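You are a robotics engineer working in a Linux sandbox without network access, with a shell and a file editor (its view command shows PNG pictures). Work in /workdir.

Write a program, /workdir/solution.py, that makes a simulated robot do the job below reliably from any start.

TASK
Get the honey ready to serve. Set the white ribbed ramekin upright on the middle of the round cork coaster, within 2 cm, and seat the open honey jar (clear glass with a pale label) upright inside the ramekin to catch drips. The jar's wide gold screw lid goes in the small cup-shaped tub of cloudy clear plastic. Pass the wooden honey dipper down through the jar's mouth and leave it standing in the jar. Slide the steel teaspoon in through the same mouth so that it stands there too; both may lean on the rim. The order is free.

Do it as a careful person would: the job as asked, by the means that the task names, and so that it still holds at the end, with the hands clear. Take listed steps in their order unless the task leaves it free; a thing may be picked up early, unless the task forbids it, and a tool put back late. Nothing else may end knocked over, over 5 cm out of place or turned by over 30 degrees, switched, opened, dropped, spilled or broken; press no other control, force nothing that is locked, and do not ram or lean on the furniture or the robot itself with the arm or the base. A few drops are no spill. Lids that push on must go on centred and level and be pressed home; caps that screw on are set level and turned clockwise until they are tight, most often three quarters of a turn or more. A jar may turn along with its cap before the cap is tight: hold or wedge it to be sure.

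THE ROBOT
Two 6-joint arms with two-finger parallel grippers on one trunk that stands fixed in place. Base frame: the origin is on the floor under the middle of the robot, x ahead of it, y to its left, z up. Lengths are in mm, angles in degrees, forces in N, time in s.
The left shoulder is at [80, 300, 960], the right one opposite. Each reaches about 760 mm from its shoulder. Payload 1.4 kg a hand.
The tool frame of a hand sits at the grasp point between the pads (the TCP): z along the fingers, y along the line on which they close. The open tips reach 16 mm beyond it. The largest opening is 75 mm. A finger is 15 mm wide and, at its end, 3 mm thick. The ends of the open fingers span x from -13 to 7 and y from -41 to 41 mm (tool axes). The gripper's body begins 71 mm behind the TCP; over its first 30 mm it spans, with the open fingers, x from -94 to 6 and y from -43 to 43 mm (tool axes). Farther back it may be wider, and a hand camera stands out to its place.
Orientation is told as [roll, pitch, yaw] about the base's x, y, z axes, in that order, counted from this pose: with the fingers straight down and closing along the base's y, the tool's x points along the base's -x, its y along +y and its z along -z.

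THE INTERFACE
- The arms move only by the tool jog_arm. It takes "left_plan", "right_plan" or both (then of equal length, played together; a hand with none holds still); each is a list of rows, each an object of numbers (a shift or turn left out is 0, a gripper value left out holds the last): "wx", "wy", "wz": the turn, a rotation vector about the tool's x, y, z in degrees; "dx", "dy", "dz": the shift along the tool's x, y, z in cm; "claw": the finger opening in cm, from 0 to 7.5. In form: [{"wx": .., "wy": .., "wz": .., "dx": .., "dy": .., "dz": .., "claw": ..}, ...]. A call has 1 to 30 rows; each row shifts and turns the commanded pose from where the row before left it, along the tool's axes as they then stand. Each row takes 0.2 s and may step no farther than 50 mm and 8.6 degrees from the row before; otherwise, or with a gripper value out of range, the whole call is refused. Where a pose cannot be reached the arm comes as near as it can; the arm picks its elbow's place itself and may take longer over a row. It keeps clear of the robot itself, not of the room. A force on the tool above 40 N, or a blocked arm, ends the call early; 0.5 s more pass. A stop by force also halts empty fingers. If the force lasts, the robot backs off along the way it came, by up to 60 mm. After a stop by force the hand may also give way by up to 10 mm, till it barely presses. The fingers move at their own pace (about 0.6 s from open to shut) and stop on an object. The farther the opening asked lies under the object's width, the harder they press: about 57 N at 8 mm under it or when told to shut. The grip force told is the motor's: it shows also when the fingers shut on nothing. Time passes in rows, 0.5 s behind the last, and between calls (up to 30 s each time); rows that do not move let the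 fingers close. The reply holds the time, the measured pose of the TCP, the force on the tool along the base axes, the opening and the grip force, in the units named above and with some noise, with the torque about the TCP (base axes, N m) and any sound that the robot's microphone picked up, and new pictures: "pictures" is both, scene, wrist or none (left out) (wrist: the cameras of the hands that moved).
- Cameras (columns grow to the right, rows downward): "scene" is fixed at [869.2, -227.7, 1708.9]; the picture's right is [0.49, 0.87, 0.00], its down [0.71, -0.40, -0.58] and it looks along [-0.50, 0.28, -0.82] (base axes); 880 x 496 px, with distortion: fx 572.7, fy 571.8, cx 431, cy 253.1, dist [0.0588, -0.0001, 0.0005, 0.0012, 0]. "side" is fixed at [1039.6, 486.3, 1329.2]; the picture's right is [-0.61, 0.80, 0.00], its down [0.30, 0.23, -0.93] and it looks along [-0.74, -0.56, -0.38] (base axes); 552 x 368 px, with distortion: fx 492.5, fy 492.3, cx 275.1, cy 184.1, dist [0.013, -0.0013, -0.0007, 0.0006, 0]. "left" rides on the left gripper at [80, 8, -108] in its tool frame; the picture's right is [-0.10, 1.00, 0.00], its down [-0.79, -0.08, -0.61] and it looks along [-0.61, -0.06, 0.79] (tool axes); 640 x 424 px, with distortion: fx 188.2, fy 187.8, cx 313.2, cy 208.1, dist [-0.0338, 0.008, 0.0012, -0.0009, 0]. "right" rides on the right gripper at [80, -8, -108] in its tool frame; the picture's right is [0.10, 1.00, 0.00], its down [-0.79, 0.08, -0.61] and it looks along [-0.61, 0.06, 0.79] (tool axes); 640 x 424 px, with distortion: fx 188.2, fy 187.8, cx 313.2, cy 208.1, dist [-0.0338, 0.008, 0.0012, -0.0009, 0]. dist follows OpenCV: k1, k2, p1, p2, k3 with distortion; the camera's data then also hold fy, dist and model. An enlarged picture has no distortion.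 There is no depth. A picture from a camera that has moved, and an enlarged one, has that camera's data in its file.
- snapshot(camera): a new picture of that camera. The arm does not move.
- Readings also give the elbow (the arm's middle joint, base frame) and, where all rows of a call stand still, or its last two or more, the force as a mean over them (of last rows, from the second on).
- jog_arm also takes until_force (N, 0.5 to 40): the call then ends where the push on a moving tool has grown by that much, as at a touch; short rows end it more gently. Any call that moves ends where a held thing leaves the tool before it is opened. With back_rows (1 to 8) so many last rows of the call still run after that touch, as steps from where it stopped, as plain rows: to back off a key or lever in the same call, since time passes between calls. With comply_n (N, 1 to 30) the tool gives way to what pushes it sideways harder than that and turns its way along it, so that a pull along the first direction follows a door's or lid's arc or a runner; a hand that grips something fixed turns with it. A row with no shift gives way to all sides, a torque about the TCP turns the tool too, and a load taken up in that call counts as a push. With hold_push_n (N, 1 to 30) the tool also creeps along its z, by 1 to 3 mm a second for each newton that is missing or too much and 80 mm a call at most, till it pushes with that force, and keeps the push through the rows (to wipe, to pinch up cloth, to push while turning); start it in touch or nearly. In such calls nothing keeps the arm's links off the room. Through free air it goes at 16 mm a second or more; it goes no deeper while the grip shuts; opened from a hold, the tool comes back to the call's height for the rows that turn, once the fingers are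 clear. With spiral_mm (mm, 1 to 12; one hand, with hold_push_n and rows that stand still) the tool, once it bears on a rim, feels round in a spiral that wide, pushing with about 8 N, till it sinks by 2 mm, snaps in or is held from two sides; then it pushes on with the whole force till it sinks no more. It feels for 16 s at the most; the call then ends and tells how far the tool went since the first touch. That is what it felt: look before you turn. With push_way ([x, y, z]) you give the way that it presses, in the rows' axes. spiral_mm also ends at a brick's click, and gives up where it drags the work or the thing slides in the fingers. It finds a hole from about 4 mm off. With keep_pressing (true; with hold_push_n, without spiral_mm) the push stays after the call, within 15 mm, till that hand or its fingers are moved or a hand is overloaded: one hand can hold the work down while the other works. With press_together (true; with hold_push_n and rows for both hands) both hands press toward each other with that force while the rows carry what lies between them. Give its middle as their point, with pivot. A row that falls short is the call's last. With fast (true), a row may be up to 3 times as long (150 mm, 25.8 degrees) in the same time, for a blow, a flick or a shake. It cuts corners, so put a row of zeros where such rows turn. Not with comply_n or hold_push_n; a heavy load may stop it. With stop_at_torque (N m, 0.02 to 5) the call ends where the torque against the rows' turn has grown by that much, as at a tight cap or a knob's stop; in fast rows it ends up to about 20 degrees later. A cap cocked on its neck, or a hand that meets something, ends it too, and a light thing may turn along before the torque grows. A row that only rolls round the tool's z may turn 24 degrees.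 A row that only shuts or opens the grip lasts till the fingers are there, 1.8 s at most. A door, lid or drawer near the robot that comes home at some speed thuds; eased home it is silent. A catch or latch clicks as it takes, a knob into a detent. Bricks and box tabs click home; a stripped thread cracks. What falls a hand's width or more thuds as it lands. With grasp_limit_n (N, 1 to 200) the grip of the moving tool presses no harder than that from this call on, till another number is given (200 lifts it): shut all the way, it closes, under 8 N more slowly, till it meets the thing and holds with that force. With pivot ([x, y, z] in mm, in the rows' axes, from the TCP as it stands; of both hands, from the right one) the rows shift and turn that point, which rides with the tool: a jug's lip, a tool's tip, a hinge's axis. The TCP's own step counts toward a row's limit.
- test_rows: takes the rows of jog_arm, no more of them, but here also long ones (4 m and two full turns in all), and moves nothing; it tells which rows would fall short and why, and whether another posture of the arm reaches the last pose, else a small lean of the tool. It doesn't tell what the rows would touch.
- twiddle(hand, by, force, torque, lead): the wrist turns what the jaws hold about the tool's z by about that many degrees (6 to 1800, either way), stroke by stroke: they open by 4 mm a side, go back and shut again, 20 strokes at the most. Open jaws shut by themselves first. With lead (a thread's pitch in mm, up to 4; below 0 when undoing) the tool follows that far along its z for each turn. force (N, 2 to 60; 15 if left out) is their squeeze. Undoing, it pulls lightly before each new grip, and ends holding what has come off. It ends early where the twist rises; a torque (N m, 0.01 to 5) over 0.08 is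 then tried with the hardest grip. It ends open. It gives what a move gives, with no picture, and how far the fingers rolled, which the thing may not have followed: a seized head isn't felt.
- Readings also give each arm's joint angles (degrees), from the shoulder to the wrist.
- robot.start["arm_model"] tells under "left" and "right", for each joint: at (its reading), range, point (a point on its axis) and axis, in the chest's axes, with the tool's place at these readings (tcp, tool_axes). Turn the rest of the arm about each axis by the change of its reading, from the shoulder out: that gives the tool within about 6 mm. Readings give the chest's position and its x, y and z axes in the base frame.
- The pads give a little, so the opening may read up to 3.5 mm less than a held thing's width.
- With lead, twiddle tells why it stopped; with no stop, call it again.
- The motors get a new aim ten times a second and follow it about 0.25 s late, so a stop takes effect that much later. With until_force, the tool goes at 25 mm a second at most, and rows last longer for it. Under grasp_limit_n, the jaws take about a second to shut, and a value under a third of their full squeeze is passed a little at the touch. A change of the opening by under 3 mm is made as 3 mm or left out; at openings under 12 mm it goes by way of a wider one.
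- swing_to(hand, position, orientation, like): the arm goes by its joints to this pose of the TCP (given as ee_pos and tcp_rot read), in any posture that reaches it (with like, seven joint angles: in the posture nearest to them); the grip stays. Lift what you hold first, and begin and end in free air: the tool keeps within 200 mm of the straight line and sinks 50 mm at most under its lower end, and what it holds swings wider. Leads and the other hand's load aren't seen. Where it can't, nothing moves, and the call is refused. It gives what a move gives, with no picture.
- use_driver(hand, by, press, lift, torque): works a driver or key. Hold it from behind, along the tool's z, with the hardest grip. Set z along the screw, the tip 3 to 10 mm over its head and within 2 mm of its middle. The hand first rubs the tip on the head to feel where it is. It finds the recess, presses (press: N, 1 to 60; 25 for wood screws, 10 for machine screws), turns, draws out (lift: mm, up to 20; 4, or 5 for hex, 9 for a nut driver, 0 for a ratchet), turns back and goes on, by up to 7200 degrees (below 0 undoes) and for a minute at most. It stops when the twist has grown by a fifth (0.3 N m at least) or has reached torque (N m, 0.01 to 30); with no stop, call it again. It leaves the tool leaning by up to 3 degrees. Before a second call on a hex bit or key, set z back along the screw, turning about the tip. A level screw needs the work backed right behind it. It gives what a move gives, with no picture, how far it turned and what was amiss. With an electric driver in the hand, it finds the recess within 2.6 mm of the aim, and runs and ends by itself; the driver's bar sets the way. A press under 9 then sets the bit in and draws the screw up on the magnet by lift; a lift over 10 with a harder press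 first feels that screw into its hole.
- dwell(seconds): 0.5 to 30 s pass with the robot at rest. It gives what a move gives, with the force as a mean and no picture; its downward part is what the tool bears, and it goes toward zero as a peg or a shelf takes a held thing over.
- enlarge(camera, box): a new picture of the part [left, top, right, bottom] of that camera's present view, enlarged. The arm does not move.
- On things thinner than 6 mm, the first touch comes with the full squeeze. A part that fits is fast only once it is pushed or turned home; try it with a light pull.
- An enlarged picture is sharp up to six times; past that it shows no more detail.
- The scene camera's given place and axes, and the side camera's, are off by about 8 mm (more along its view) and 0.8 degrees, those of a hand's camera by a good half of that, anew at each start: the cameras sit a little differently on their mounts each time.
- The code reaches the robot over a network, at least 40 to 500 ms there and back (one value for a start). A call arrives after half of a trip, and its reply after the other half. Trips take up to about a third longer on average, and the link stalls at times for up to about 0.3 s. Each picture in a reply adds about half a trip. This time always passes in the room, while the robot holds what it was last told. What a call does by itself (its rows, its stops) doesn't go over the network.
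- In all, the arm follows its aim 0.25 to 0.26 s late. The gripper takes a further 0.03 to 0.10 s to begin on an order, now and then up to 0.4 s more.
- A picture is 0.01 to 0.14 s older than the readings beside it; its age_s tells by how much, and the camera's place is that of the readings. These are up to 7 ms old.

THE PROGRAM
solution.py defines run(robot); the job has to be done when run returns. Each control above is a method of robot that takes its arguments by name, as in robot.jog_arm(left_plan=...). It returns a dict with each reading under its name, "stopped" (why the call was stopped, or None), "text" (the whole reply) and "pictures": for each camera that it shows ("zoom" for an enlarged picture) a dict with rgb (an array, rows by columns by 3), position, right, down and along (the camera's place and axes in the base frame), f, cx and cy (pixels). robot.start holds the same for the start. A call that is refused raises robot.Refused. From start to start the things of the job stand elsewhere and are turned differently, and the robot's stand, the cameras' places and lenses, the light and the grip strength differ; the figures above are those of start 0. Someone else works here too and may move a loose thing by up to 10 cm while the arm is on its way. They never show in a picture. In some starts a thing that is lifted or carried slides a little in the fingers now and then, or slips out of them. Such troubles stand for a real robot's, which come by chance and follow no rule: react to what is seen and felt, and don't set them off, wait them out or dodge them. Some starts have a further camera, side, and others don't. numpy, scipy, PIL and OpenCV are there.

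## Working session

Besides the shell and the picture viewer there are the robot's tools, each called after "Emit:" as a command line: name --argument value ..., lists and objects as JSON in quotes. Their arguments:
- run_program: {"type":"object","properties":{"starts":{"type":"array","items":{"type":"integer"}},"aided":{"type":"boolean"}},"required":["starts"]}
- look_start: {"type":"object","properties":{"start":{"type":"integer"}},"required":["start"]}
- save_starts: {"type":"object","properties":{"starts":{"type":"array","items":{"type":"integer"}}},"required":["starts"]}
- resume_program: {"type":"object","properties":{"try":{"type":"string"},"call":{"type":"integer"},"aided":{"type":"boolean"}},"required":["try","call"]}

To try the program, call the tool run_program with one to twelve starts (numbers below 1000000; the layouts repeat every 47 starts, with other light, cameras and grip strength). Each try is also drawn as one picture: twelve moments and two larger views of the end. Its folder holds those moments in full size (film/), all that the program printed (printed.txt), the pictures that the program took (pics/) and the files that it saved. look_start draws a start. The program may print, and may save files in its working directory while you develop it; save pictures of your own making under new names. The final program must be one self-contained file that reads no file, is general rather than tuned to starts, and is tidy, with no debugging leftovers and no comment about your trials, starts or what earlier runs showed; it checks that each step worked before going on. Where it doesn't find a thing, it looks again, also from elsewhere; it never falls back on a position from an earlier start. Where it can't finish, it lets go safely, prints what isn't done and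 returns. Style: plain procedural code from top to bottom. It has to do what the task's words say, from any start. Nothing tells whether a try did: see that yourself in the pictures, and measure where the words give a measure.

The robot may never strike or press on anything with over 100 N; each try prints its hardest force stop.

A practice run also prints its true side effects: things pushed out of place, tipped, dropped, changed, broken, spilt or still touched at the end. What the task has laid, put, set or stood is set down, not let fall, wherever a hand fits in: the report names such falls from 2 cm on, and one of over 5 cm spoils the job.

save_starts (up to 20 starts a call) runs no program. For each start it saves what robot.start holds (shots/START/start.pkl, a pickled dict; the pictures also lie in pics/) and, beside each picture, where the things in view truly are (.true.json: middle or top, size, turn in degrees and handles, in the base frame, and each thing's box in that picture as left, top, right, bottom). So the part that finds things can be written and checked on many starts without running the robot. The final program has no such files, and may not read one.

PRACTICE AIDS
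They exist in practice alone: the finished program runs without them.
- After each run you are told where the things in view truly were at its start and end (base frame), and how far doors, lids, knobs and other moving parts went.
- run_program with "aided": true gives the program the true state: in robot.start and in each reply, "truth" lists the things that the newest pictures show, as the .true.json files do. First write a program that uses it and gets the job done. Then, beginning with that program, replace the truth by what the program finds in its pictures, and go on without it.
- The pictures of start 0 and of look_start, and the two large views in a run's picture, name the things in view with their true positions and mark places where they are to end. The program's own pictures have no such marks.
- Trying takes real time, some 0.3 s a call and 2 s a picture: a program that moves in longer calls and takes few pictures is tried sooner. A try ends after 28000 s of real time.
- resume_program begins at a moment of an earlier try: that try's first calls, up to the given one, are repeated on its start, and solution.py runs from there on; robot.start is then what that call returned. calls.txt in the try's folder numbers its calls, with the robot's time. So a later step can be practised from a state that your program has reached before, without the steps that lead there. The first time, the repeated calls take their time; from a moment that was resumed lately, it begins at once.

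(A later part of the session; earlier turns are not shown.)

```bash
cd /workdir && cat mk.sh && wc src/*.py && cat src/a_*.py src/b_*.py src/c_*.py src/d_*.py
```

```text
#!/bin/bash
cd /workdir; if [ "$1" = final ]; then cat src/*.py > solution.py; else cat src/*.py dev.py > solution.py; fi; python -c "import solution"
  133   755  5262 src/a_geometry.py
   94   682  4589 src/b_shapes.py
  154  1204  8489 src/c_vision.py
   81   657  4489 src/d_room.py
  137   804  6129 src/e_motion.py
  132   821  6794 src/f_seeing.py
  227  1517 11081 src/g_finding.py
  153  1395  9246 src/h_planning.py
  254  1706 12179 src/i_handling.py
  101   491  4286 src/j_job.py
 1466 10032 72544 total
"""Serve the honey: ramekin on the coaster, jar in the ramekin, lid in the tub, dipper and spoon in the jar.

Lengths are in mm and angles in degrees. A pose is a 4 x 4 matrix in the base frame; most functions also take
stacks of poses. A thing's own z is its axis: up from the foot of a round thing, toward the head of a utensil.
"""
from types import SimpleNamespace

import cv2
import numpy as np
from scipy.optimize import least_squares
from scipy.spatial.transform import Rotation

# ---------------------------------------------------------------- geometry

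X, Y, Z = 0, 1, 2
UP = np.array([0.0, 0.0, 1.0])
COUNTER = 900.0
SIDE = {'left': 1, 'right': -1}
UPPER_ARM, FOREARM, WRIST_LINK, ELBOW_BEND = 264.0, 252.3, 73.9, 13.75
LONGEST_REACH = 513.4  # from the shoulder to the forearm's end
WRIST = np.array([-43.3, 0.0, -166.6])  # in the tool frame
JOINT_LOW = np.array([-148.0, -88, 26, -88, -88, -118])
JOINT_HIGH = np.array([148.0, 118, 175, 88, 88, 118])


def shift(x, y=None, z=None):
    """Pose that shifts by a vector, or by three components."""
    v = np.asarray(x, float) if y is None else np.stack(np.broadcast_arrays(x, y, z), -1)
    pose = np.broadcast_to(np.eye(4), v.shape[:-1] + (4, 4)).copy()
    pose[..., :3, 3] = v
    return pose


def spin(axis, angle):
    """Pose that turns about x, y or z."""
    a = np.radians(angle)
    i, j = (axis + 1) % 3, (axis + 2) % 3
    pose = shift(np.zeros(np.shape(a) + (3,)))
    pose[..., i, i] = pose[..., j, j] = np.cos(a)
    pose[..., j, i], pose[..., i, j] = np.sin(a), -np.sin(a)
    return pose


def twist(v):
    """Pose from a shift (three numbers) and a rotation vector (three more)."""
    v = np.asarray(v, float)
    pose = shift(v[..., :3])
    pose[..., :3, :3] = Rotation.from_rotvec(np.radians(v[..., 3:]).reshape(-1, 3)).as_matrix().reshape(pose[..., :3, :3].shape)
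    return pose


def untwist(pose):
    """The six numbers that twist() turns into this pose."""
    turn = Rotation.from_matrix(pose[..., :3, :3].reshape(-1, 3, 3)).as_rotvec(degrees=True)
    return np.concatenate([pose[..., :3, 3], turn.reshape(pose.shape[:-2] + (3,))], -1)


def inverse(pose):
    out = pose.copy()
    out[..., :3, :3] = np.swapaxes(pose[..., :3, :3], -1, -2)
    out[..., :3, 3] = -np.einsum('...ji,...j->...i', pose[..., :3, :3], pose[..., :3, 3])
    return out


def apply(pose, points):
    """Points (n x 3) carried by a pose."""
    return points @ np.swapaxes(pose[..., :3, :3], -1, -2) + pose[..., None, :3, 3]


def length(v):
    return np.linalg.norm(v, axis=-1)


def shoulder(hand):
    return np.array([60.0, 300.0 * SIDE[hand], 960.0])


def links(hand, q):
    """Poses of shoulder, elbow, forearm end, wrist and tool for the joint angles q."""
    q = np.moveaxis(np.asarray(q, float), -1, 0)
    base = shift(shoulder(hand)) @ spin(Z, q[0]) @ shift(20, 0, 0)
    elbow = base @ spin(Y, q[1]) @ shift(0, 0, UPPER_ARM)
    fore = elbow @ spin(Y, q[2] - ELBOW_BEND) @ shift(0, 0, FOREARM)
    wrist = fore @ spin(Y, q[3] + ELBOW_BEND) @ shift(0, 0, WRIST_LINK)
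    return base, elbow, fore, wrist, wrist @ spin(X, -q[4]) @ spin(Z, q[5]) @ shift(-WRIST)


def tool_pose(hand, q):
    return links(hand, q)[-1]


def reach_for(hand, pose):
    """Base yaw, shoulder, elbow, wrist pitch, wrist yaw and roll for a tool pose (if it is too far, for one short of it),
    and the room left: degrees to the nearest joint limit, or half the millimetres to the longest reach."""
    x, z = pose[..., :3, X], pose[..., :3, Z]
    w = pose[..., :3, 3] + pose[..., :3, :3] @ WRIST - shoulder(hand)
    yaw = np.arctan2(w[..., 1], w[..., 0])
    c, s = np.cos(yaw), np.sin(yaw)
    sway = np.arcsin(np.clip(z[..., 1] * c - z[..., 0] * s, -1, 1))
    pitch = np.arctan2(z[..., 0] * c + z[..., 1] * s, z[..., 2]) % (2 * np.pi)
    out = length(w[..., :2]) - 20 - WRIST_LINK * np.sin(pitch)
    up = w[..., 2] - WRIST_LINK * np.cos(pitch)
    cosine = (out ** 2 + up ** 2 - UPPER_ARM ** 2 - FOREARM ** 2) / (2 * UPPER_ARM * FOREARM)
    bend = np.maximum(np.arccos(np.clip(cosine, -1, 1)), np.radians(JOINT_LOW[2] - ELBOW_BEND))
    lean = np.arctan2(out, up) - np.arctan2(FOREARM * np.sin(bend), UPPER_ARM + FOREARM * np.cos(bend))
    level_x = np.stack([np.cos(pitch) * c, np.cos(pitch) * s, -np.sin(pitch)], -1)
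    roll = np.arctan2((x * np.cross(z, level_x)).sum(-1), (x * level_x).sum(-1))
    q = np.degrees(np.stack([yaw, lean, bend, pitch - lean - bend, sway, roll], -1))
    q += [0, 0, ELBOW_BEND, -ELBOW_BEND, 0, 0]
    return q, np.minimum(np.minimum(q - JOINT_LOW, JOINT_HIGH - q).min(-1), (LONGEST_REACH - np.hypot(out, up)) / 2)


def joint_angles(hand, pose):
    return reach_for(hand, pose)[0]


def read_pose(reply, hand):
    pose = shift(reply[hand + '_ee_pos'])
    pose[:3, :3] = Rotation.from_euler('xyz', reply[hand + '_tcp_rot'], degrees=True).as_matrix()
    return pose @ spin(Y, 180)


def hand_pose(yaw, tilt):
    """Orientation of a hand whose fingers lean from straight down toward the heading yaw, camera below."""
    return spin(Z, yaw) @ spin(Y, 180 - np.asarray(tilt))


def heading(v):
    return np.degrees(np.arctan2(v[..., 1], v[..., 0]))


def angle_between(a, b):
    return np.degrees(np.arctan2(length(np.cross(a, b)), (a * b).sum(-1)))


# ---------------------------------------------------------------- what the things look like

# Round things: walls as (radius, height), and edges that run round as (radius, height, the part that shows).
NEAR, FAR, BOTH = (-90, 90), (90, 270), (-180, 180)
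WALLS = {
    'coaster': [(50, 0), (50, 6)],
    'lid': [(30, 1), (30, 12)],
    'ramekin': [(43, 4), (43, 34), (44.7, 38), (44.7, 43)],
    'jar': [(35, 6), (35, 62), (34, 66), (28.5, 78), (26.7, 84), (26.7, 95)],
    'tub': [(32.8, 3), (37.4, 70)],
    'dipper': [(3.5, -70), (4.5, -63), (4, -30), (3.5, 20), (4.1, 27), (7.6, 34), (10.6, 40), (12, 50), (10.7, 60),
               (7.5, 66), (5.8, 70)],
    'spoon': [(2.9, -70), (4.2, -66), (4, -55), (3.2, -30), (1.9, 0), (1.8, 20), (3.2, 25), (9.5, 30), (13, 37),
              (14.7, 46), (13.1, 55), (9.7, 63), (6.2, 68), (3, 70)],
}
RINGS = {
    'coaster': [(50, 0.3, NEAR), (50, 6, FAR)],
    'lid': [(30, 0.5, NEAR), (29.2, 13.3, FAR), (23.5, 13.5, BOTH)],
    'ramekin': [(42, 1.5, NEAR), (39.2, 45, NEAR), (43.3, 44.8, FAR), (38.3, 44.5, FAR)],
    'jar': [(34.2, 2.5, NEAR), (25, 95.5, BOTH), (27.5, 81.5, NEAR), (26.5, 90, NEAR), (35, 56.5, NEAR)],
    'tub': [(32.5, 0.5, NEAR), (37.6, 71, BOTH), (37.7, 56.5, BOTH)],
}
SPOON_ARCH = [4.2, 4.4, 5.3, 1.3, -4.7, -7.4, -5.8, -4.2, -3, -2.5, -3, -3.7, -4.2, -4.2]  # x at the points of WALLS
UTENSILS = ('dipper', 'spoon')
INTO = {'ramekin': 'coaster', 'jar': 'ramekin', 'lid': 'tub', 'dipper': 'jar', 'spoon': 'jar'}
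LOOK = {'coaster': 'warm', 'lid': 'warm', 'ramekin': 'pale', 'jar': 'pale', 'tub': 'pale', 'dipper': 'warm', 'spoon': 'steel'}
HEIGHT = {'coaster': 6, 'lid': 14, 'ramekin': 46, 'jar': 96, 'tub': 72, 'dipper': 0, 'spoon': 0}
RADIUS = {name: max(r for r, _ in wall) for name, wall in WALLS.items()}
FLOOR = {'coaster': 6, 'ramekin': 8, 'jar': 4, 'tub': 4}  # where a thing inside or on top comes to rest
LYING = {'dipper': shift(0, 0, 8.3) @ spin(Y, 86.7), 'spoon': shift(0, 0, 7) @ spin(Y, 90), 'jar': shift(-48, 0, 35) @ spin(Y, 90)}


def beneath(name):
    """The things that bear a thing at its destination."""
    return [INTO[name], *beneath(INTO[name])] if name in INTO else []


def on_counter(name, x, y, yaw=None):
    """Pose of a thing at rest on the counter: upright, or lying with this heading."""
    return shift(x, y, COUNTER) if yaw is None else shift(x, y, COUNTER) @ spin(Z, yaw) @ LYING[name]


def has_fallen(name, pose):
    return name == 'jar' and pose[2, Z] < 0.5


def lies(name, pose):
    """Whether a thing would come to rest on its side."""
    return name in UTENSILS or has_fallen(name, pose)


def middle(name, pose):
    return pose[..., :3, 3] + pose[..., :3, Z] * HEIGHT[name] / 2


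def at_rest(name, pose):
    """The pose at rest on the counter that is nearest to this one."""
    return on_counter(name, *middle(name, pose)[:2], heading(pose[:3, Z]) if lies(name, pose) else None)


def rise_of(name, pose):
    return (middle(name, pose) - middle(name, at_rest(name, pose)))[2]


def outline(name, distance):
    """Points on a thing's visible edges and their directions, for an eye that far out along the thing's x."""
    radius, height = np.array(WALLS[name], float).T
    z = np.arange(height[0] + 1.5, height[-1], 3.5)
    points, ways = [], []
    for side in (-1, 1):
        line = []
        for at in (z, z + 0.5):
            r = np.interp(at, height, radius)
            x = np.interp(at, height, SPOON_ARCH) if name == 'spoon' else r * np.minimum(r / distance, 0.9)
            line.append(np.stack([x, side * (r if name == 'spoon' else np.sqrt(r * r - x * x)), at], -1))
        points.append(line[0])
        ways.append(2 * (line[1] - line[0]))
    for r, at, (first, last) in RINGS.get(name, []):
        a = np.radians(np.arange(first + 5, last, 10))
        points.append(np.stack([r * np.cos(a), r * np.sin(a), at + 0 * a], -1))
        ways.append(np.stack([-np.sin(a), np.cos(a), 0 * a], -1))
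    return np.concatenate(points), np.concatenate(ways)


def finger_outline():
    """Points and directions along the open fingers' edges as the hand's own camera sees them."""
    edge = np.array([(-19, 37.5, -0.3), (-15, 37.5, 5), (-4.5, 37.5, 15.7), (6, 37.5, 15.9), (6, 40, 16), (6, 45.2, -11.5), (6, 51.4, -27)])
    along = np.array([0, 3, 10, 17, 20, 30, 35])
    line = np.stack([np.interp(np.arange(36), along, column) for column in edge.T], -1)
    line = np.stack([line, line * [1, -1, 1]])
    ways = (line[:, 1:] - line[:, :-1]).reshape(-1, 3)
    return (line[:, 1:] + line[:, :-1]).reshape(-1, 3) / 2, ways / length(ways)[:, None]


# ---------------------------------------------------------------- matching shapes to pictures

RANDOM = np.random.default_rng(0)


def edge_field(grey):
    """Edge direction (as a doubled angle) times its strength relative to the surroundings."""
    grey = cv2.GaussianBlur(grey, (0, 0), 1.0)
    gx, gy = cv2.Sobel(grey, cv2.CV_32F, 1, 0), cv2.Sobel(grey, cv2.CV_32F, 0, 1)
    energy = gx * gx + gy * gy + 1e-3
    noise = np.quantile(energy[::3, ::3], 0.3) + 0.3
    weight = 1 / np.sqrt(energy * (cv2.GaussianBlur(energy, (0, 0), 5) + 8 * noise))
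    return np.dstack([(gx * gx - gy * gy) * weight, 2 * gx * gy * weight]).astype(np.float32)


def make_view(picture, pose, target):
    """An undistorted picture of the target point from this camera pose, with maps (0 to 1) of what it shows."""
    scale = picture['f'] / length(target - pose[:3, 3])  # pixels for a millimetre
    rgb = picture['rgb'].astype(np.float32)
    some = rgb[::4, ::4].reshape(-1, 3)
    white = np.median(some[some.sum(1) >= np.quantile(some.sum(1), 0.75)], axis=0)
    tint = cv2.GaussianBlur(rgb / (white + 1), (0, 0), 1.0)
    red, green, blue = cv2.split(tint)
    warm = np.clip(np.minimum(red - blue, 3 * (red - green) + 0.15) / (red + 0.15) / 0.2, 0, 1)
    pale = np.clip(1.3 - np.ptp(tint, axis=2) / (tint.max(2) + 0.15) / 0.17, 0, 1)
    wide, narrow = (np.ones((2 * int(mm * scale + 0.5) + 1,) * 2, np.uint8) for mm in (16, 1.5))
    odd = np.maximum(cv2.morphologyEx(np.minimum(green, 1), cv2.MORPH_BLACKHAT, wide) - 0.05,
                     cv2.morphologyEx(green, cv2.MORPH_GRADIENT, narrow))
    lens = np.array([[picture['f'], 0, picture['cx']], [0, picture['f'], picture['cy']], [0, 0, 1]])
    return {'pose': pose, 'lens': lens, 'scale': scale, 'rgb': rgb, 'edges': {}, 'warm': warm, 'pale': pale,
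            'steel': np.clip((odd - 0.06) / 0.1, 0, 1) * np.minimum(2 * pale, 1),
            'bare': np.clip((green - 0.5) / 0.2, 0, 1) * pale, 'clear': np.ones_like(green)}


def pixels(view, poses, points):
    """Where points, given in the frames of these poses, lie in the picture."""
    camera = (view['lens'] @ (inverse(view['pose']) @ poses)[..., :3, :]).astype(np.float32)
    p = camera[..., :3] @ np.asarray(points, np.float32).T + camera[..., 3:]
    depth = np.maximum(p[..., 2, :], 1)
    return p[..., 0, :] / depth, p[..., 1, :] / depth


def sample(image, u, v):
    rows = (-1, max(u.shape))
    return cv2.remap(image, u.reshape(rows), v.reshape(rows), cv2.INTER_LINEAR).reshape(u.shape + image.shape[2:])


def share(view, kind, poses, points):
    """Mean of one of the view's maps over these points."""
    return sample(view[kind], *pixels(view, poses, points)).mean(-1)


def edges(view, warm, blur):
    """The view's edge field, for warm or for pale things, blurred by that many millimetres."""
    key = (warm, round(2 * blur * view['scale']) / 2)
    if key not in view['edges']:
        if key[1] == 0:
            view['edges'][key] = edge_field(view['rgb'][..., 2] + 0 if warm else view['rgb'].mean(2))
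        else:
            view['edges'][key] = cv2.GaussianBlur(edges(view, warm, 0), (0, 0), key[1])
    return view['edges'][key]


def edge_match(view, poses, points, ways, field):
    """Mean strength of the picture's edges along the given ones, as far as these are not hidden."""
    u, v = pixels(view, poses, points)
    du, dv = pixels(view, poses, points + ways)
    du, dv = du - u, dv - v
    found, seen = sample(field, u, v), sample(view['clear'], u, v)
    along = (found[..., 0] * (dv * dv - du * du) - found[..., 1] * 2 * du * dv) / (du * du + dv * dv + 1e-6)
    return (np.tanh(1.5 * along) * seen).sum(-1) / np.maximum(seen.sum(-1), 0.6 * len(points))


def match(view, name, poses, blur=0.5):
    """How well the picture shows the thing at each of the poses (0 to 1); blur makes near misses count."""
    eye = np.einsum('...ji,...j->...i', poses[..., :3, :3], view['pose'][:3, 3] - poses[..., :3, 3])
    if name != 'spoon':
        poses = poses @ spin(Z, heading(eye))
    points, ways = outline(name, np.mean(length(eye[..., :2])))
    centre = np.array([0, 0, HEIGHT[name] / 2])
    inside = pixels(view, poses, (points - centre) * [1, 0.55, 0.93] + centre)
    seen = sample(view['clear'], *inside)
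    colour = (sample(view[LOOK[name]], *inside) * seen).sum(-1) / (seen.sum(-1) + 1e-6)
    return colour * edge_match(view, poses, points, ways, edges(view, LOOK[name] == 'warm', blur))


def suits(view, name, poses, lying):
    """From 0 to 1: a utensil stands out from bare counter all round it; the counter shows through tub and fallen jar."""
    if name == 'tub':
        return share(view, 'bare', poses, [[x, y, z] for x in (-20, 20) for y in (-20, 20) for z in (5, 35)])
    if name == 'jar' and lying:
        return np.minimum(share(view, 'bare', poses, [[0, y, z] for y in (-25, -8, 8, 25) for z in (15, 35, 55, 70)]) / 0.6, 1)
    if not lying:
        return 1
    beside = [[3, side * y, z] for y, z in ((14, -62), (14, -48), (14, -25), (14, 0), (25, 46)) for side in (-1, 1)]
    beside += [[3, 0, -82], [-3, 0, 83]]
    around = share(view, 'bare', poses, beside) * (1 - 0.7 * share(view, LOOK[name], poses, beside))
    handle = share(view, LOOK[name], poses, [[3, 0, -64], [3, 0, -48], [1, 0, -30], [-2, 0, -12], [-4, 0, 8]])
    head = np.minimum(*(share(view, LOOK[name], poses, [[-2, y, z] for z in (41, 48, 55)]) for y in (-7, 7)))
    return np.minimum(around / 0.8, 1) * handle * np.minimum(head / 0.8, 1)


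def climb(score, spread, rounds=8, starts=1):
    """The numbers, of about the sizes in spread, that score best; sought by sampling ever closer round the best."""
    count, found = 20 * max(np.count_nonzero(spread > 0.01), 3) ** 2, []
    for _ in range(starts):
        best, shape = np.zeros(len(spread)), np.eye(len(spread))
        for blur in np.geomspace(2.0, 0.5, rounds):
            tries = best + RANDOM.standard_normal((count, len(spread))) @ shape.T
            top = tries[np.argsort(-score(tries * spread, blur))[:24]]
            steps = top - (best + top.mean(0)) / 2
            shape = np.linalg.cholesky(0.8 * steps.T @ steps / len(top) + 0.2 * shape @ shape.T)
            best = top[:8].mean(0)
        found.append(best * spread)
    return found[score(np.array(found), 0.5).argmax()]


def refine(views, name, pose, spread, rounds=8, starts=1, loyalty=0.0, about=None):
    """The pose near this one that fits the views best, and its score. Spread: mm and degrees along the axes of about."""
    about, spread = shift(middle(name, pose)) if about is None else about, np.array(spread) + 1e-6

    def moved(v):
        return about @ twist(v) @ inverse(about) @ pose

    def score(v, blur):
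        return sum(match(view, name, moved(v), blur) for view in views) - loyalty * length(v / spread) ** 2

    best = moved(climb(score, spread, rounds, starts))
    return best, max(match(view, name, best) for view in views)


def likely_places(view, name, lying, low, high, count, rise=0.0):
    """The best distinct (pose, score) for a thing at rest between two corners, that high above the counter."""
    x, y = (a.ravel() for a in np.meshgrid(np.arange(low[0], high[0], 4.0), np.arange(low[1], high[1], 4.0)))
    yaws = np.arange(0, 360, 8.0 if name == 'jar' else 360)[:, None] if lying else None
    poses = shift(UP * rise) @ on_counter(name, x, y, yaws).reshape(-1, 4, 4)
    if name in UTENSILS:
        around = [[0, 20 * np.cos(a), 20 * np.sin(a)] for a in np.arange(8) * np.pi / 4]
        thin = share(view, LOOK[name], poses, [[-3, 0, 0]]) * share(view, 'bare', poses, around)
        keep = np.argsort(-thin)[:np.clip(len(x) // 10, 100, 1000)]
        poses = on_counter(name, x[keep], y[keep], np.arange(0, 360, 4.0)[:, None])
        fit = np.concatenate([suits(view, name, part, lying) for part in np.array_split(poses, 15)])
        poses = poses.reshape(-1, 4, 4)[np.argsort(-fit.ravel())[:3000]]
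    parts = np.array_split(poses, len(poses) // 3000 + 1)
    score = np.concatenate([match(view, name, part, 1.8) * suits(view, name, part, lying) for part in parts])
    places = []
    for _ in range(count):
        pose = poses[score.argmax()]
        score[(length(poses[:, :3, 3] - pose[:3, 3]) < 25) & (poses[:, :3, Z] @ pose[:3, Z] > 0.9)] = -1
        pose, fit = refine([view], name, pose, [2, 2, 0, 0, 0, 2 * lying], 6)
        places.append((pose, fit * suits(view, name, pose, lying)))
    return sorted(places, key=lambda place: -place[1])


# ---------------------------------------------------------------- keeping clear

# A hand is a set of balls (x, y, z, radius) in the tool frame; a thing is a set of cylinders (radius, from, to).
FINGER = np.array([(2, 1.5, 12, 4), (-5, 1.5, 12, 4), (1, 2.5, 2, 5), (-12, 2.5, 2, 5), (0, 4, -11, 6), (-20, 4, -11, 6),
                   (-2, 7, -26, 8), (-30, 7, -26, 8), (-5, 10, -42, 11), (-42, 8, -42, 10), (-6, 12, -58, 12), (-62, 10, -60, 11)])
BODY = np.array([(x, y, -82, 17) for x in (-10, -44, -78) for y in (-28, 0, 28)]
                + [(-44, 0, -115, 31), (-44, 0, -150, 31), (-44, 0, -185, 38), (15, 0, -115, 14), (50, 0, -118, 14),
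                   (91, -8, -124, 19), (91, 8, -124, 19)], float)
SOLIDS = {name: [(RADIUS[name], 0, HEIGHT[name])] for name in HEIGHT}
SOLIDS.update(jar=[(35, 0, 72), (28, 72, 96)], dipper=[(4.5, -70, 30), (12, 30, 70)], spoon=[(6, -70, 25), (13, 25, 70)])


def hand_balls(opening):
    finger = FINGER + [0, opening / 2, 0, 0]
    return np.concatenate([finger, finger * [1, -1, 1, 1], BODY])


def thing_balls(name, pose):
    """Balls along a thing's surface."""
    if name in UTENSILS:
        balls = np.array([(0, 0, z, 4 if z < 30 else 10) for z in range(-66, 61, 14)], float)
    else:
        balls = np.array([(r * np.cos(a), r * np.sin(a), z, 0) for r, low, high in SOLIDS[name]
                          for z in np.linspace(low, high, 2 + (high - low) // 40) for a in np.arange(12) * np.pi / 6])
    return np.concatenate([apply(pose, balls[:, :3]), balls[:, 3:]], 1)


def clearance(job, poses, balls, skip=()):
    """Least gap between balls carried by each pose and the things, or the counter, other than those to skip."""
    points = apply(poses.astype(np.float32), balls[:, :3].astype(np.float32))
    gap = np.full(points.shape[:-1], 200.0) if 'counter' in skip else points[..., 2] - COUNTER
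    for name, pose in job.places.items():
        if name not in skip:
            p = apply(inverse(pose).astype(np.float32), points.reshape(-1, 3)).reshape(points.shape)
            out = np.hypot(p[..., 0], p[..., 1])
            for r, low, high in SOLIDS[name]:
                a, b = out - r, np.abs(p[..., 2] - (low + high) / 2) - (high - low) / 2
                gap = np.minimum(gap, np.hypot(np.maximum(a, 0), np.maximum(b, 0)) + np.minimum(np.maximum(a, b), 0))
    return (gap - balls[:, 3]).min(-1)


def overhang(job, points):
    """How far points lie outside the part of the counter that is known from the things on it."""
    low, high = job.known_counter
    return np.maximum(low - points[..., :2], points[..., :2] - high).max(-1)


def fall_risk(job, poses, height):
    """The held thing is carried low, well inside the counter and not over other things."""
    below = middle(job.held, poses) * [1, 1, 0] + UP * COUNTER
    gap = clearance(job, shift(below), np.array([[0, 0, 5, 25.0]]), ('counter', job.held))
    return (height / 50) ** 2 + (np.maximum(overhang(job, below) + 50, 0) / 20) ** 2 + np.clip(20 - gap, 0, 40) / 20


def route(job, hand, start, goal):
    """Waypoints (joint angles) between two postures: up and inward as far as it takes to stay clear."""
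    balls, skip = hand_balls(job.reply[hand + '_width']), ('counter',)
    if job.held:
        balls, skip = np.concatenate([balls, thing_balls(job.held, job.in_hand)]), ('counter', job.held)

    def detours(q):
        pose = tool_pose(hand, q)
        inward = (shoulder(hand) - pose[:3, 3]) * [1, 1, 0]
        steps = [inward / length(inward) * a + UP * b for a in (0, -50, 35, 80, 150) for b in (0, 30, 60, 100, 150)]
        options, room = reach_for(hand, shift(steps[1:]) @ pose)
        return np.concatenate([[q], options[room > 2]])

    def cost(a, b, count):
        poses = tool_pose(hand, np.linspace(*np.broadcast_arrays(a, b), count))
        steps = length(np.diff(poses[..., :3, 3], axis=0))
        above = (apply(poses, balls[:, :3])[..., 2] - balls[:, 3]).min(-1) - COUNTER
        gap = np.minimum(clearance(job, poses, balls, skip), 2 * above)[1:]
        risk = fall_risk(job, poses[1:] @ job.in_hand, above[1:]) if job.held else 0
        return (steps * (1 + risk + np.maximum(40 - gap, 0) ** 2 / 100 + 200 * (gap < 3))).sum(0)

    first, last = detours(start), detours(goal)
    total = cost(start, first, 10)[:, None] + cost(first[:, None], last, 22) + cost(last, goal, 10)
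    i, j = np.unravel_index(total.argmin(), total.shape)
    return [first[i]] * int(i > 0) + [last[j]] * int(j > 0) + [goal]
```

```bash
cd /workdir && cat src/e_*.py src/f_*.py src/g_*.py
```

```text
# ---------------------------------------------------------------- moving the arms

FRICTION = np.array([0.12, 0.55, 0.3, 0.3, 0.2, 0.2])  # how far each joint trails its command
# Parked, an arm is out of the fixed cameras' way, and its own camera overlooks the counter.
PARKED = {hand: np.array([27.0 * side, -36, 95, 76, -43 * side, 82 * side]) for hand, side in SIDE.items()}


class Mishap(Exception):
    """A step did not go as planned."""


def posture(job, hand):
    """The arm's true joint angles, as far as they are known."""
    return joint_angles(hand, read_pose(job.reply, hand)) + job.joint_error[hand]


def tool(job, hand):
    return tool_pose(hand, posture(job, hand))


def restart_command(job, hand):
    """Takes the arm's command to lie where the arm is."""
    pose = read_pose(job.reply, hand)
    q = joint_angles(hand, pose)
    job.arm[hand] = SimpleNamespace(command=pose, aim=q, sent=q, lead=np.zeros(6), trim=np.zeros(6))


def jog(job, hand, rows, **options):
    job.reply = job.robot.jog_arm(**{hand + '_plan': rows}, **options)
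    off = untwist(inverse(job.arm[hand].command) @ read_pose(job.reply, hand))
    if job.reply['stopped'] or length(off[:3]) > 45 or length(off[3:]) > 10:
        restart_command(job, hand)
        raise Mishap(f"the {hand} arm stopped: {job.reply['stopped'] or 'it cannot follow'}")


def row_count(poses, step):
    """Rows that a finely sampled path needs at that many millimetres a row."""
    moves = untwist(inverse(poses[:-1]) @ poses[1:])
    return int(len(moves) * max(length(moves[:, :3]).max() / step, length(moves[:, 3:]).max() / (step / 5))) + 1


def drive(job, hand, path):
    """Plays a path of true joint angles, leading each joint by its friction."""
    arm = job.arm[hand]
    poses = [arm.command]
    for q in path - job.joint_error[hand]:
        arm.lead = np.clip(arm.lead + 3 * (q - arm.aim), -FRICTION, FRICTION)
        span = np.array([arm.sent, np.clip(q + arm.lead + arm.trim, JOINT_LOW, JOINT_HIGH)])
        poses.extend(tool_pose(hand, np.linspace(*span, row_count(tool_pose(hand, span), 38) + 1)[1:]))
        arm.aim, arm.sent = q, span[1]
    poses = np.array(poses)
    steps = untwist(inverse(poses[:-1]) @ poses[1:]) / [10, 10, 10, 1, 1, 1]
    rows = [dict(zip(('dx', 'dy', 'dz', 'wx', 'wy', 'wz'), map(float, step))) for step in steps]
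    for i in range(0, len(rows), 30):
        arm.command = poses[min(i + 30, len(rows))]
        jog(job, hand, rows[i:i + 30])


def swing(job, hand, goal):
    """Goes to a posture by a route that is clear of the things."""
    path = [job.arm[hand].aim + job.joint_error[hand]]
    for q in route(job, hand, path[0], goal):
        count = row_count(tool_pose(hand, np.linspace(path[-1], q, 20)), 30 if not job.held else 22 if job.held in UTENSILS else 15)
        path += [*np.linspace(path[-1], q, count + 1)[1:], q]
    drive(job, hand, np.array(path[1:]))


def glide(job, hand, goal, step=10):
    """Goes straight toward a tool pose, once."""
    arm = job.arm[hand]
    start = tool_pose(hand, arm.aim + job.joint_error[hand])
    move = untwist(inverse(start) @ goal)
    count = row_count(twist(np.linspace(0, move, 3)), step)
    path, room = reach_for(hand, start @ twist(np.linspace(0, move, count + 1)[1:]))
    if room.min() < -8:
        raise Mishap(f'the {hand} arm cannot reach there')
    drive(job, hand, path)


def shortfall(job, hand, goal, point):
    """How far a point of the tool frame still is from where the goal pose puts it."""
    return (goal - tool(job, hand))[:3] @ [*point, 1]


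def trim(job, hand, goal, point, gain):
    """Corrects the joints' commands for how far the tool, and above all one point of it, is from the goal."""
    q = posture(job, hand)
    back = inverse(tool_pose(hand, q) @ shift(point))
    effect, miss = untwist(back @ tool_pose(hand, q + np.eye(6)) @ shift(point)), untwist(back @ goal @ shift(point))
    arm = job.arm[hand]
    effect[((arm.sent <= JOINT_LOW) & (effect @ miss < 0)) | ((arm.sent >= JOINT_HIGH) & (effect @ miss > 0))] = 0
    arm.trim = np.clip(arm.trim + np.clip(gain * np.linalg.solve(effect @ effect.T + np.eye(6), effect @ miss), -1.2, 1.2), -4, 4)


def settle(job, hand, goal, within=1.5, point=(0, 0, 0), slack=4.0):
    """Goes straight to a tool pose, till a point of the tool is within so much sideways and the slack in height."""
    glide(job, hand, goal)
    for _ in range(8):
        miss = shortfall(job, hand, goal, point)
        if length(miss[:2]) < within and abs(miss[2]) < max(slack, within):
            return
        trim(job, hand, goal, point, 0.7)
        glide(job, hand, goal)


def travel(job, hand, goal, within=4.0, point=(0, 0, 0)):
    swing(job, hand, joint_angles(hand, goal))
    settle(job, hand, goal, within, point)


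def touch_down(job, hand, goal, point=(0, 0, 0), way=UP, lowest=-14, press=10):
    """Comes down toward a tool pose till something bears the hand. Returns how high above the pose it ends."""
    height, lag = -shortfall(job, hand, goal, point)[2], 0
    ahead = (tool_pose(hand, job.arm[hand].aim + job.joint_error[hand]) - goal)[2] @ [*point, 1] - height
    while lag < (4 if job.held and height < 5 else press) and height > lowest:  # pressing would push a held thing outward
        step = np.clip(height / 4, 4, 8)
        glide(job, hand, shift(way * (height - step) + UP * (ahead - lag)) @ goal, 4)
        sunk = height + shortfall(job, hand, goal, point)[2]
        height, lag = height - sunk, lag + step - sunk
        if sunk > 0.4 * step:
            trim(job, hand, shift(way * height) @ goal, point, 0.5)
    return height


def set_fingers(job, hand, opening, force=200):
    jog(job, hand, [{'claw': opening / 10}, {'dx': 0.0}], grasp_limit_n=force)
    return job.reply[hand + '_width']


def park(job, hand):
    job.arm[hand].trim[:] = 0
    swing(job, hand, PARKED[hand])
    job.robot.swing_to(hand=hand, position=job.reply[hand + '_ee_pos'], orientation=job.reply[hand + '_tcp_rot'],
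                       like=job.reply[hand + '_joint angles'])  # makes the command known again
    restart_command(job, hand)


# ---------------------------------------------------------------- cameras and their calibration

FINGERTIPS = np.array([0.0, 0.0, 10.0])


def stated_pose(picture):
    pose = shift(picture['position'])
    pose[:3, :3] = Rotation.from_matrix(np.array([picture['right'], picture['down'], picture['along']]).T).as_matrix()
    return pose


def camera_pose(job, camera, q=None):
    """Where a camera truly is, as far as that is known; a hand's camera for the joint readings q."""
    error = twist(job.camera_error[camera])
    if camera not in SIDE:
        return job.mount[camera] @ error
    q = posture(job, camera) if q is None else q + job.joint_error[camera]
    return tool_pose(camera, q) @ shift(FINGERTIPS) @ error @ shift(-FINGERTIPS) @ job.mount[camera]


def take_view(job, camera, points, box=None):
    """An enlarged picture round these points, with the arms masked out; None if they are out of the camera's view."""
    whole = job.robot.start['pictures'][camera]
    size = np.array(whole['rgb'].shape[1::-1])
    if box is None:
        lens = np.array([[whole['f'], 0, whole['cx']], [0, whole['f'], whole['cy']], [0, 0, 1]])
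        corners = np.clip(np.transpose(pixels({'lens': lens, 'pose': camera_pose(job, camera)}, np.eye(4), points)), 0, size)
        if np.ptp(corners, axis=0).min() < 12:
            return None
        half = np.maximum(np.ptp(corners, axis=0), size / 6) / 2
        centre = np.clip((corners.min(0) + corners.max(0)) / 2, half, size - half)
        box = [*(centre - half), *(centre + half)]
    picture = job.robot.enlarge(camera=camera, box=[int(v) for v in box])['pictures']['zoom']
    q = joint_angles(camera, stated_pose(picture) @ inverse(job.mount[camera])) if camera in SIDE else None
    view = make_view(picture, camera_pose(job, camera, q), np.mean(points, axis=0))
    view.update(camera=camera, q=q)
    for hand in SIDE:
        *joints, pose = links(hand, posture(job, hand))
        balls = hand_balls(job.reply[hand + '_width'])
        hide(view, apply(pose, balls[:, :3]), balls[:, 3], np.mean(points, axis=0))
        if hand != camera:
            for a, b in zip(joints, joints[1:]):
                hide(view, np.linspace(a[:3, 3], b[:3, 3], 9), np.full(9, 42), np.mean(points, axis=0))
    return view


def hide(view, centres, radii, target):
    """Leaves out of the matching what lies behind these balls."""
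    depth = (centres - view['pose'][:3, 3]) @ view['pose'][:3, Z]
    for u, v, z, r in zip(*pixels(view, np.eye(4), centres), depth, radii):
        if 2 * r < z < length(target - view['pose'][:3, 3]) + 30:
            cv2.circle(view['clear'], (int(u), int(v)), int(r * view['lens'][0, 0] / z), 0.0, -1)


def without(view, name, pose):
    """The view with all that this thing covers left out of the matching."""
    clear = view['clear'].copy()
    for r, low, high in SOLIDS[name]:
        rims = [((r + 2) * np.cos(a), (r + 2) * np.sin(a), z) for z in (low - 1, high + 1) for a in np.arange(12) * np.pi / 6]
        cv2.fillConvexPoly(clear, cv2.convexHull(np.transpose(pixels(view, pose, rims)).astype(np.int32)), 0.0)
    return {**view, 'clear': clear}


def surroundings(name, pose, margin):
    """Points that span a thing and a margin round it."""
    points = thing_balls(name, pose)[:, :3]
    return np.concatenate([points + margin * step for step in np.concatenate([np.eye(3), -np.eye(3)]) * [1, 1, 0.5]])


def note_sighting(job, view, name, pose):
    """Keeps where a camera saw a thing at rest, for the calibration."""
    if name not in job.mark:
        job.mark[name] = len(job.marks)
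        job.marks.append(middle(name, job.places[name]))
    seen = inverse(view['pose'])[:3] @ [*middle(name, pose), 1]
    job.sightings.append((view['camera'], view['q'], job.mark[name], seen))


def calibrate(job):
    """Fits the joints' and cameras' errors and the things' places to all sightings; the latest count the most."""
    cameras = list(job.mount)
    sizes = [[0.4, 0.4, 1.0, 0.5, 0.5, 0.5] if camera in SIDE else [8, 8, 14, 0.8, 0.8, 0.8] for camera in cameras]
    usual = [[*job.finger_shift[camera], 0, 0, 0] if camera in SIDE else [0] * 6 for camera in cameras]
    marks = np.array(job.marks)
    groups = []
    for camera in cameras:
        mine = [sighting[1:] for sighting in job.sightings if sighting[0] == camera]
        if mine:
            q, index, seen = (np.array(column) for column in zip(*mine))
            elsewhere = np.minimum(length(q - q[-1]) / 20, 1.5) if camera in SIDE else 0
            groups.append((camera, q, index, seen, 0.6 + elsewhere + 0.001 * length(seen)))

    def misfit(v):
        job.joint_error = dict(zip(SIDE, v[:12].reshape(2, 6)))
        errors = v[12:12 + 6 * len(cameras)].reshape(-1, 6)
        job.camera_error = dict(zip(cameras, errors))
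        marks[:, :2] = v[12 + 6 * len(cameras):].reshape(-1, 2)
        out = [v[:12] / 2.0, ((errors - usual) / sizes).ravel()]
        for camera, q, index, seen, size in groups:
            miss = apply(inverse(camera_pose(job, camera, q)), marks[index, None])[:, 0] - seen
            ray = seen / length(seen)[:, None]
            along = (miss * ray).sum(1, keepdims=True)
            miss = (miss - along * ray) / size[:, None] + ray * along / (0.025 * length(seen)[:, None])
            excess = (miss ** 2).sum(1, keepdims=True) / 4 + 1e-9
            out.append((miss * np.sqrt(np.log1p(excess) / excess)).ravel())  # a false sighting counts for little
        return np.concatenate(out)

    start = np.concatenate([*job.joint_error.values(), *job.camera_error.values(), marks[:, :2].ravel()])
    misfit(least_squares(misfit, start, x_scale='jac', ftol=1e-4, max_nfev=40).x)
    job.marks = list(marks)
    for name, index in job.mark.items():
        move = shift((marks[index] - middle(name, job.places[name])) * [1, 1, 0])
        for thing in [name] + [other for other in job.done if name in beneath(other)]:
            job.places[thing] = move @ job.places[thing]


def measure_fingers(job, hand, views):
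    """Finds how the hand's camera sits from where its open fingers show in several pictures."""
    lens = views[0]['lens']
    brightest = {'rgb': np.max([view['rgb'] for view in views], axis=0), 'f': lens[0, 0], 'cx': lens[0, 2], 'cy': lens[1, 2]}
    view, (points, ways) = make_view(brightest, job.mount[hand], FINGERTIPS), finger_outline()

    def score(offsets, blur):
        return edge_match(view, shift(offsets), points, ways, edges(view, False, 0.7 * blur))

    grid = np.stack(np.meshgrid(*[np.arange(-16, 17, 2.0)] * 3), -1).reshape(-1, 3)
    rough = grid[score(grid, 2).argmax()]
    offset = rough + climb(lambda v, blur: score(rough + v, blur), np.full(3, 2.0), 10)
    if score(offset, 0.5) > 0.7:
        job.finger_shift[hand] = -offset


# ---------------------------------------------------------------- finding the things

# Scores from which a close picture counts as showing a thing; the easiest things come first.
SHOWS = {'coaster': 0.66, 'dipper': 0.55, 'lid': 0.6, 'ramekin': 0.6, 'jar': 0.48, 'spoon': 0.6, 'tub': 0.47}
SHOWS_AT_HOME = {'ramekin': 0.35, 'jar': 0.4, 'lid': 0.3, 'dipper': 0.15, 'spoon': 0.25}
OFF_CENTRE = {'ramekin': 17, 'jar': 9, 'lid': 18, 'dipper': 28, 'spoon': 28}
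WORK_LOW, WORK_HIGH = np.array([310.0, -480.0]), np.array([830.0, 520.0])
WORK_AREA = np.array([(x, y, COUNTER + z) for x in (330, 800) for y in (-430, 480) for z in (0, 90)])
HAND_BOX = [150, 20, 480, 238]  # the part of a hand's picture that shows the counter and the fingertips


def fixed_cameras(job):
    return [camera for camera in job.mount if camera not in SIDE]


def spot(view, name, pose, reach):
    """The best (pose, score) for a thing at rest within reach of this pose."""
    if view is None:
        return pose, 0.0
    centre = middle(name, pose)[:2]
    return likely_places(view, name, lies(name, pose), centre - reach, centre + reach, 2, rise_of(name, pose))[0]


def sight(view, name, pose, reach):
    """Like spot. A hand's height is not known well, so its camera tells how far away a round thing is by its size."""
    if view is None or view['camera'] not in SIDE:
        return spot(view, name, pose, reach)
    if name in UTENSILS:
        pose = spot(view, name, pose, reach)[0]
        return refine([view], name, pose, [0, 1.5, 1.5, 1.5, 0, 8], 10, 1, 0.002, pose)
    fits = []
    for rise in (-12, 0, 12):
        near = spot(view, name, shift(UP * rise) @ pose, reach)[0]
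        ray = middle(name, near) - view['pose'][:3, 3]
        about = shift(middle(name, near)) @ hand_pose(heading(ray), angle_between(ray, -UP))
        fits.append(refine([view], name, near, [1.5, 1.5, 0.03 * length(ray), 0, 0, 0], 10, 1, 0.002, about))
    return max(fits, key=lambda fit: fit[1])


def put_on_map(job, name, pose):
    """Notes a thing's new place, which earlier sightings say nothing about."""
    job.places[name] = pose
    job.mark.pop(name, None)


def forget(job, name):
    job.places.pop(name, None)
    job.mark.pop(name, None)
    job.done.discard(name)


def deny(job, name, why):
    """Notes that a hand has not found a thing at its place."""
    job.denied.append((name, job.places[name][:3, 3]))
    forget(job, name)
    raise Mishap(why)


def doubt(job, name, pose, weak):
    """What speaks against a thing being here: another is here, or a hand found none. Weak finds count on known counter only."""
    taken = clearance(job, np.eye(4), thing_balls(name, pose), (name, 'counter')) < -12
    outside = weak and overhang(job, pose[:3, 3]) > 40
    return taken + outside + 0.08 * sum(other == name and length(place - pose[:3, 3]) < 15 for other, place in job.denied)


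def search(job, name, views, weak=False):
    """Looks for a thing all over the counter in these views, and then closely at the likeliest places."""
    areas = [(name in UTENSILS, WORK_LOW, WORK_HIGH)]
    if name == 'jar' and job.known_counter is not None:  # it may have fallen over
        areas.append((True, job.known_counter[0] - 60, job.known_counter[1] + 60))
    best, best_score = None, SHOWS[name] * (0.65 if weak else 1)
    for area in areas:
        places = [(score - doubt(job, name, pose, weak), view, pose)
                  for view in views for pose, score in likely_places(view, name, *area, 7)]
        for _, view, pose in sorted((place for place in places if place[0] > 0), key=lambda place: -place[0])[:5]:
            if best is None or best_score < max(SHOWS[name], 0.62):
                view = take_view(job, view['camera'], surroundings(name, pose, 35))
                pose, score = spot(view, name, pose, 25)
                score -= doubt(job, name, pose, weak)
                if score > best_score:
                    best, best_score = (view, name, pose), score
    if best:
        put_on_map(job, *best[1:])
        note_sighting(job, *best)
    return best is not None


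def sight_all(job, view, reach):
    """Notes where a view shows each thing that is on the map."""
    for name in job.mark:
        pose, score = sight(view, name, job.places[name], reach)
        if score > 0.9 * SHOWS[name]:
            note_sighting(job, view, name, pose)
    if job.sightings:
        calibrate(job)


def look_round(job, hand, target):
    """Has a hand look at a point from three sides: to calibrate the arm, and for things not yet found."""
    views = []
    for yaw, tilt, roll, back in ((0, 45, 0, 240), (-15, 45, -55, 215), (15, 55, 55, 230)):
        for farther in range(0, 200, 30):
            pose = shift(target) @ hand_pose(heading(target - shoulder(hand)) + yaw, tilt + farther / 10) @ spin(Z, roll)
            pose = pose @ shift(-35, 0, -back - farther)
            q, room = reach_for(hand, pose)
            if room > 8 and clearance(job, pose, hand_balls(75)) > 40:
                swing(job, hand, q)
                views.append(take_view(job, hand, [target], HAND_BOX))
                sight_all(job, views[-1], 30 if sum(s[0] == hand for s in job.sightings) > 3 else 75)
                views[-1]['pose'] = camera_pose(job, hand, views[-1]['q'])
                for name in SHOWS:
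                    if name not in job.places:
                        search(job, name, views[-1:])
                break
    if views:
        measure_fingers(job, hand, views)
    park(job, hand)


def look_at(job, camera, name, reach):
    """Looks closely at a thing at rest and corrects its place. Returns its pose as this camera has it, or None."""
    view = take_view(job, camera, surroundings(name, job.places[name], reach + 10))
    seen, score = sight(view, name, job.places[name], reach)
    if score < (0.75 if camera in SIDE and not has_fallen(name, seen) else 0.62) * SHOWS[name]:
        return None
    if length((seen - job.places[name])[:2, 3]) > (28 if camera in SIDE else 8):
        put_on_map(job, name, at_rest(name, seen))
    if camera in SIDE or name not in job.mark:
        job.places[name] = at_rest(name, seen)
        note_sighting(job, view, name, seen)
        calibrate(job)
        seen = camera_pose(job, camera, view['q']) @ inverse(view['pose']) @ seen
    return shift(UP * rise_of(name, seen)) @ at_rest(name, seen)


def follow(job, name):
    """If a thing at its destination has been pushed aside with all that bears it, moves them on the map."""
    stack = [other for other in job.places if other in beneath(name) or other in job.done and INTO[other] in beneath(name)]

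    def score(moves, blur):
        return np.mean([match(job.overviews[0], other, shift(moves) @ job.places[other], blur) / SHOWS[other]
                        for other in stack if other not in UTENSILS], axis=0)

    move = climb(score, np.array([10, 10, 1e-6]), 10, 2)
    if length(move) > 6 and score(move, 0.5) > max(score(0 * move, 0.5), 0.3) + 0.2:
        for other in stack:
            put_on_map(job, other, shift(move) @ job.places[other])


def set_right(job, view, names):
    """The camera pose from which these things would be where the view shows them, and how well they show (about 1)."""
    about = shift(middle(names[0], job.places[names[0]]) - view['pose'][:3, 3]) @ view['pose']

    def score(v, blur):
        moved = about @ twist(v) @ inverse(about)
        return np.mean([match(view, name, moved @ job.places[name], blur) / SHOWS[name] for name in names], axis=0)

    reach = 8 if view['camera'] in SIDE else 4
    best = climb(score, np.array([reach, reach, 0, 0, 0, 0.7]) + 1e-6, 10, 2)
    return about @ inverse(about @ twist(best)) @ view['pose'], score(best, 0.5)


def views_at_seat(job, name, pose, busy=None):
    """Views of a thing at or over its destination, each set right by where it shows the destination."""
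    seat, views, missed = INTO[name], [], 0
    place = job.places[seat]
    for camera in job.mount:
        view = camera != busy and take_view(job, camera, np.concatenate([surroundings(name, pose, 40), surroundings(seat, place, 40)]))
        if view:
            rest = without(view, name, pose)
            eye, score = set_right(job, rest, beneath(name))
            if score > 0.4:
                views.append({**view, 'pose': eye})
            else:
                missed += share(rest, 'clear', np.eye(4), thing_balls(seat, place)[:, :3]) > 0.6
    if busy and missed and not views:
        raise Mishap(f'the {seat} is no longer where it was')
    return views


def standing_poses(jar, name):
    """The ways in which a utensil can stand in the jar."""
    radii, rim, tip = ((8, 16, 23, 29), 22, spin(Y, 3.5) @ shift(4.2, 0, 0)) if name == 'spoon' else ((7, 14, 21), 20, np.eye(4))
    feet = [(0, 0)] + [(r * np.cos(a), r * np.sin(a)) for r in radii for a in np.arange(0, 2 * np.pi, 7.5 / r)]
    foot, side = np.array(feet)[:, None], np.radians(np.arange(0, 360, 8))[:, None]
    across = rim * np.hstack([np.cos(side), np.sin(side)]) - foot
    poses = shift(foot[..., 0], foot[..., 1], FLOOR['jar'] + 1) @ spin(Z, heading(across))
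    poses = poses @ spin(Y, 180 + np.degrees(np.arctan2(length(across), 90)))
    poses = poses[..., None, :, :] @ spin(Z, np.arange(0, 360, 45 if name == 'spoon' else 360))
    return (jar @ poses @ tip @ shift(0, 0, -70)).reshape(-1, 4, 4)


def see_at_home(job, name, busy):
    """The pose at its destination that fits a thing best, and its score."""
    seat = job.places[INTO[name]]
    pose = shift(UP * FLOOR[INTO[name]]) @ seat @ (shift(UP * 70) @ spin(Y, 180) if name in UTENSILS else np.eye(4))
    views = views_at_seat(job, name, pose, busy)
    if not views:
        return pose, 0.0
    if name not in UTENSILS:
        spread = {'ramekin': [6, 6, 0, 0, 0, 0], 'jar': [3, 3, 0, 0, 0, 0], 'lid': [3, 3, 6, 10, 10, 0]}[name]
        return refine(views, name, pose, spread, 10, 3, 0.004)
    for other in job.done & {'ramekin', 'dipper'} if name == 'spoon' else ():  # their edges could be taken for its own
        views = [without(view, other, job.places[other]) for view in views]
    poses = standing_poses(seat, name)
    pose = poses[sum(match(view, name, poses, 1.5) for view in views).argmax()]
    pose = refine(views, name, pose, [2, 2, 1, 2, 2, 8], 10, 3, 0.004)[0]
    return pose, np.mean([match(view, name, pose) for view in views])


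def is_ready(job, name):
    """Whether a thing's destination is in its own final place."""
    return name in INTO and INTO[name] in (job.done if INTO[name] in INTO else job.places)


def is_home(job, name, busy=None, weak=False):
    """Whether the cameras show a thing at its destination; if so, the map gets its pose there."""
    if not is_ready(job, name):
        return False
    pose, score = see_at_home(job, name, busy)
    off_centre = length((middle(name, pose) - job.places[INTO[name]][:3, 3])[:2])
    if score < SHOWS_AT_HOME[name] * (0.55 if weak else 1) or off_centre > OFF_CENTRE[name]:
        return False
    put_on_map(job, name, pose)
    return True
```

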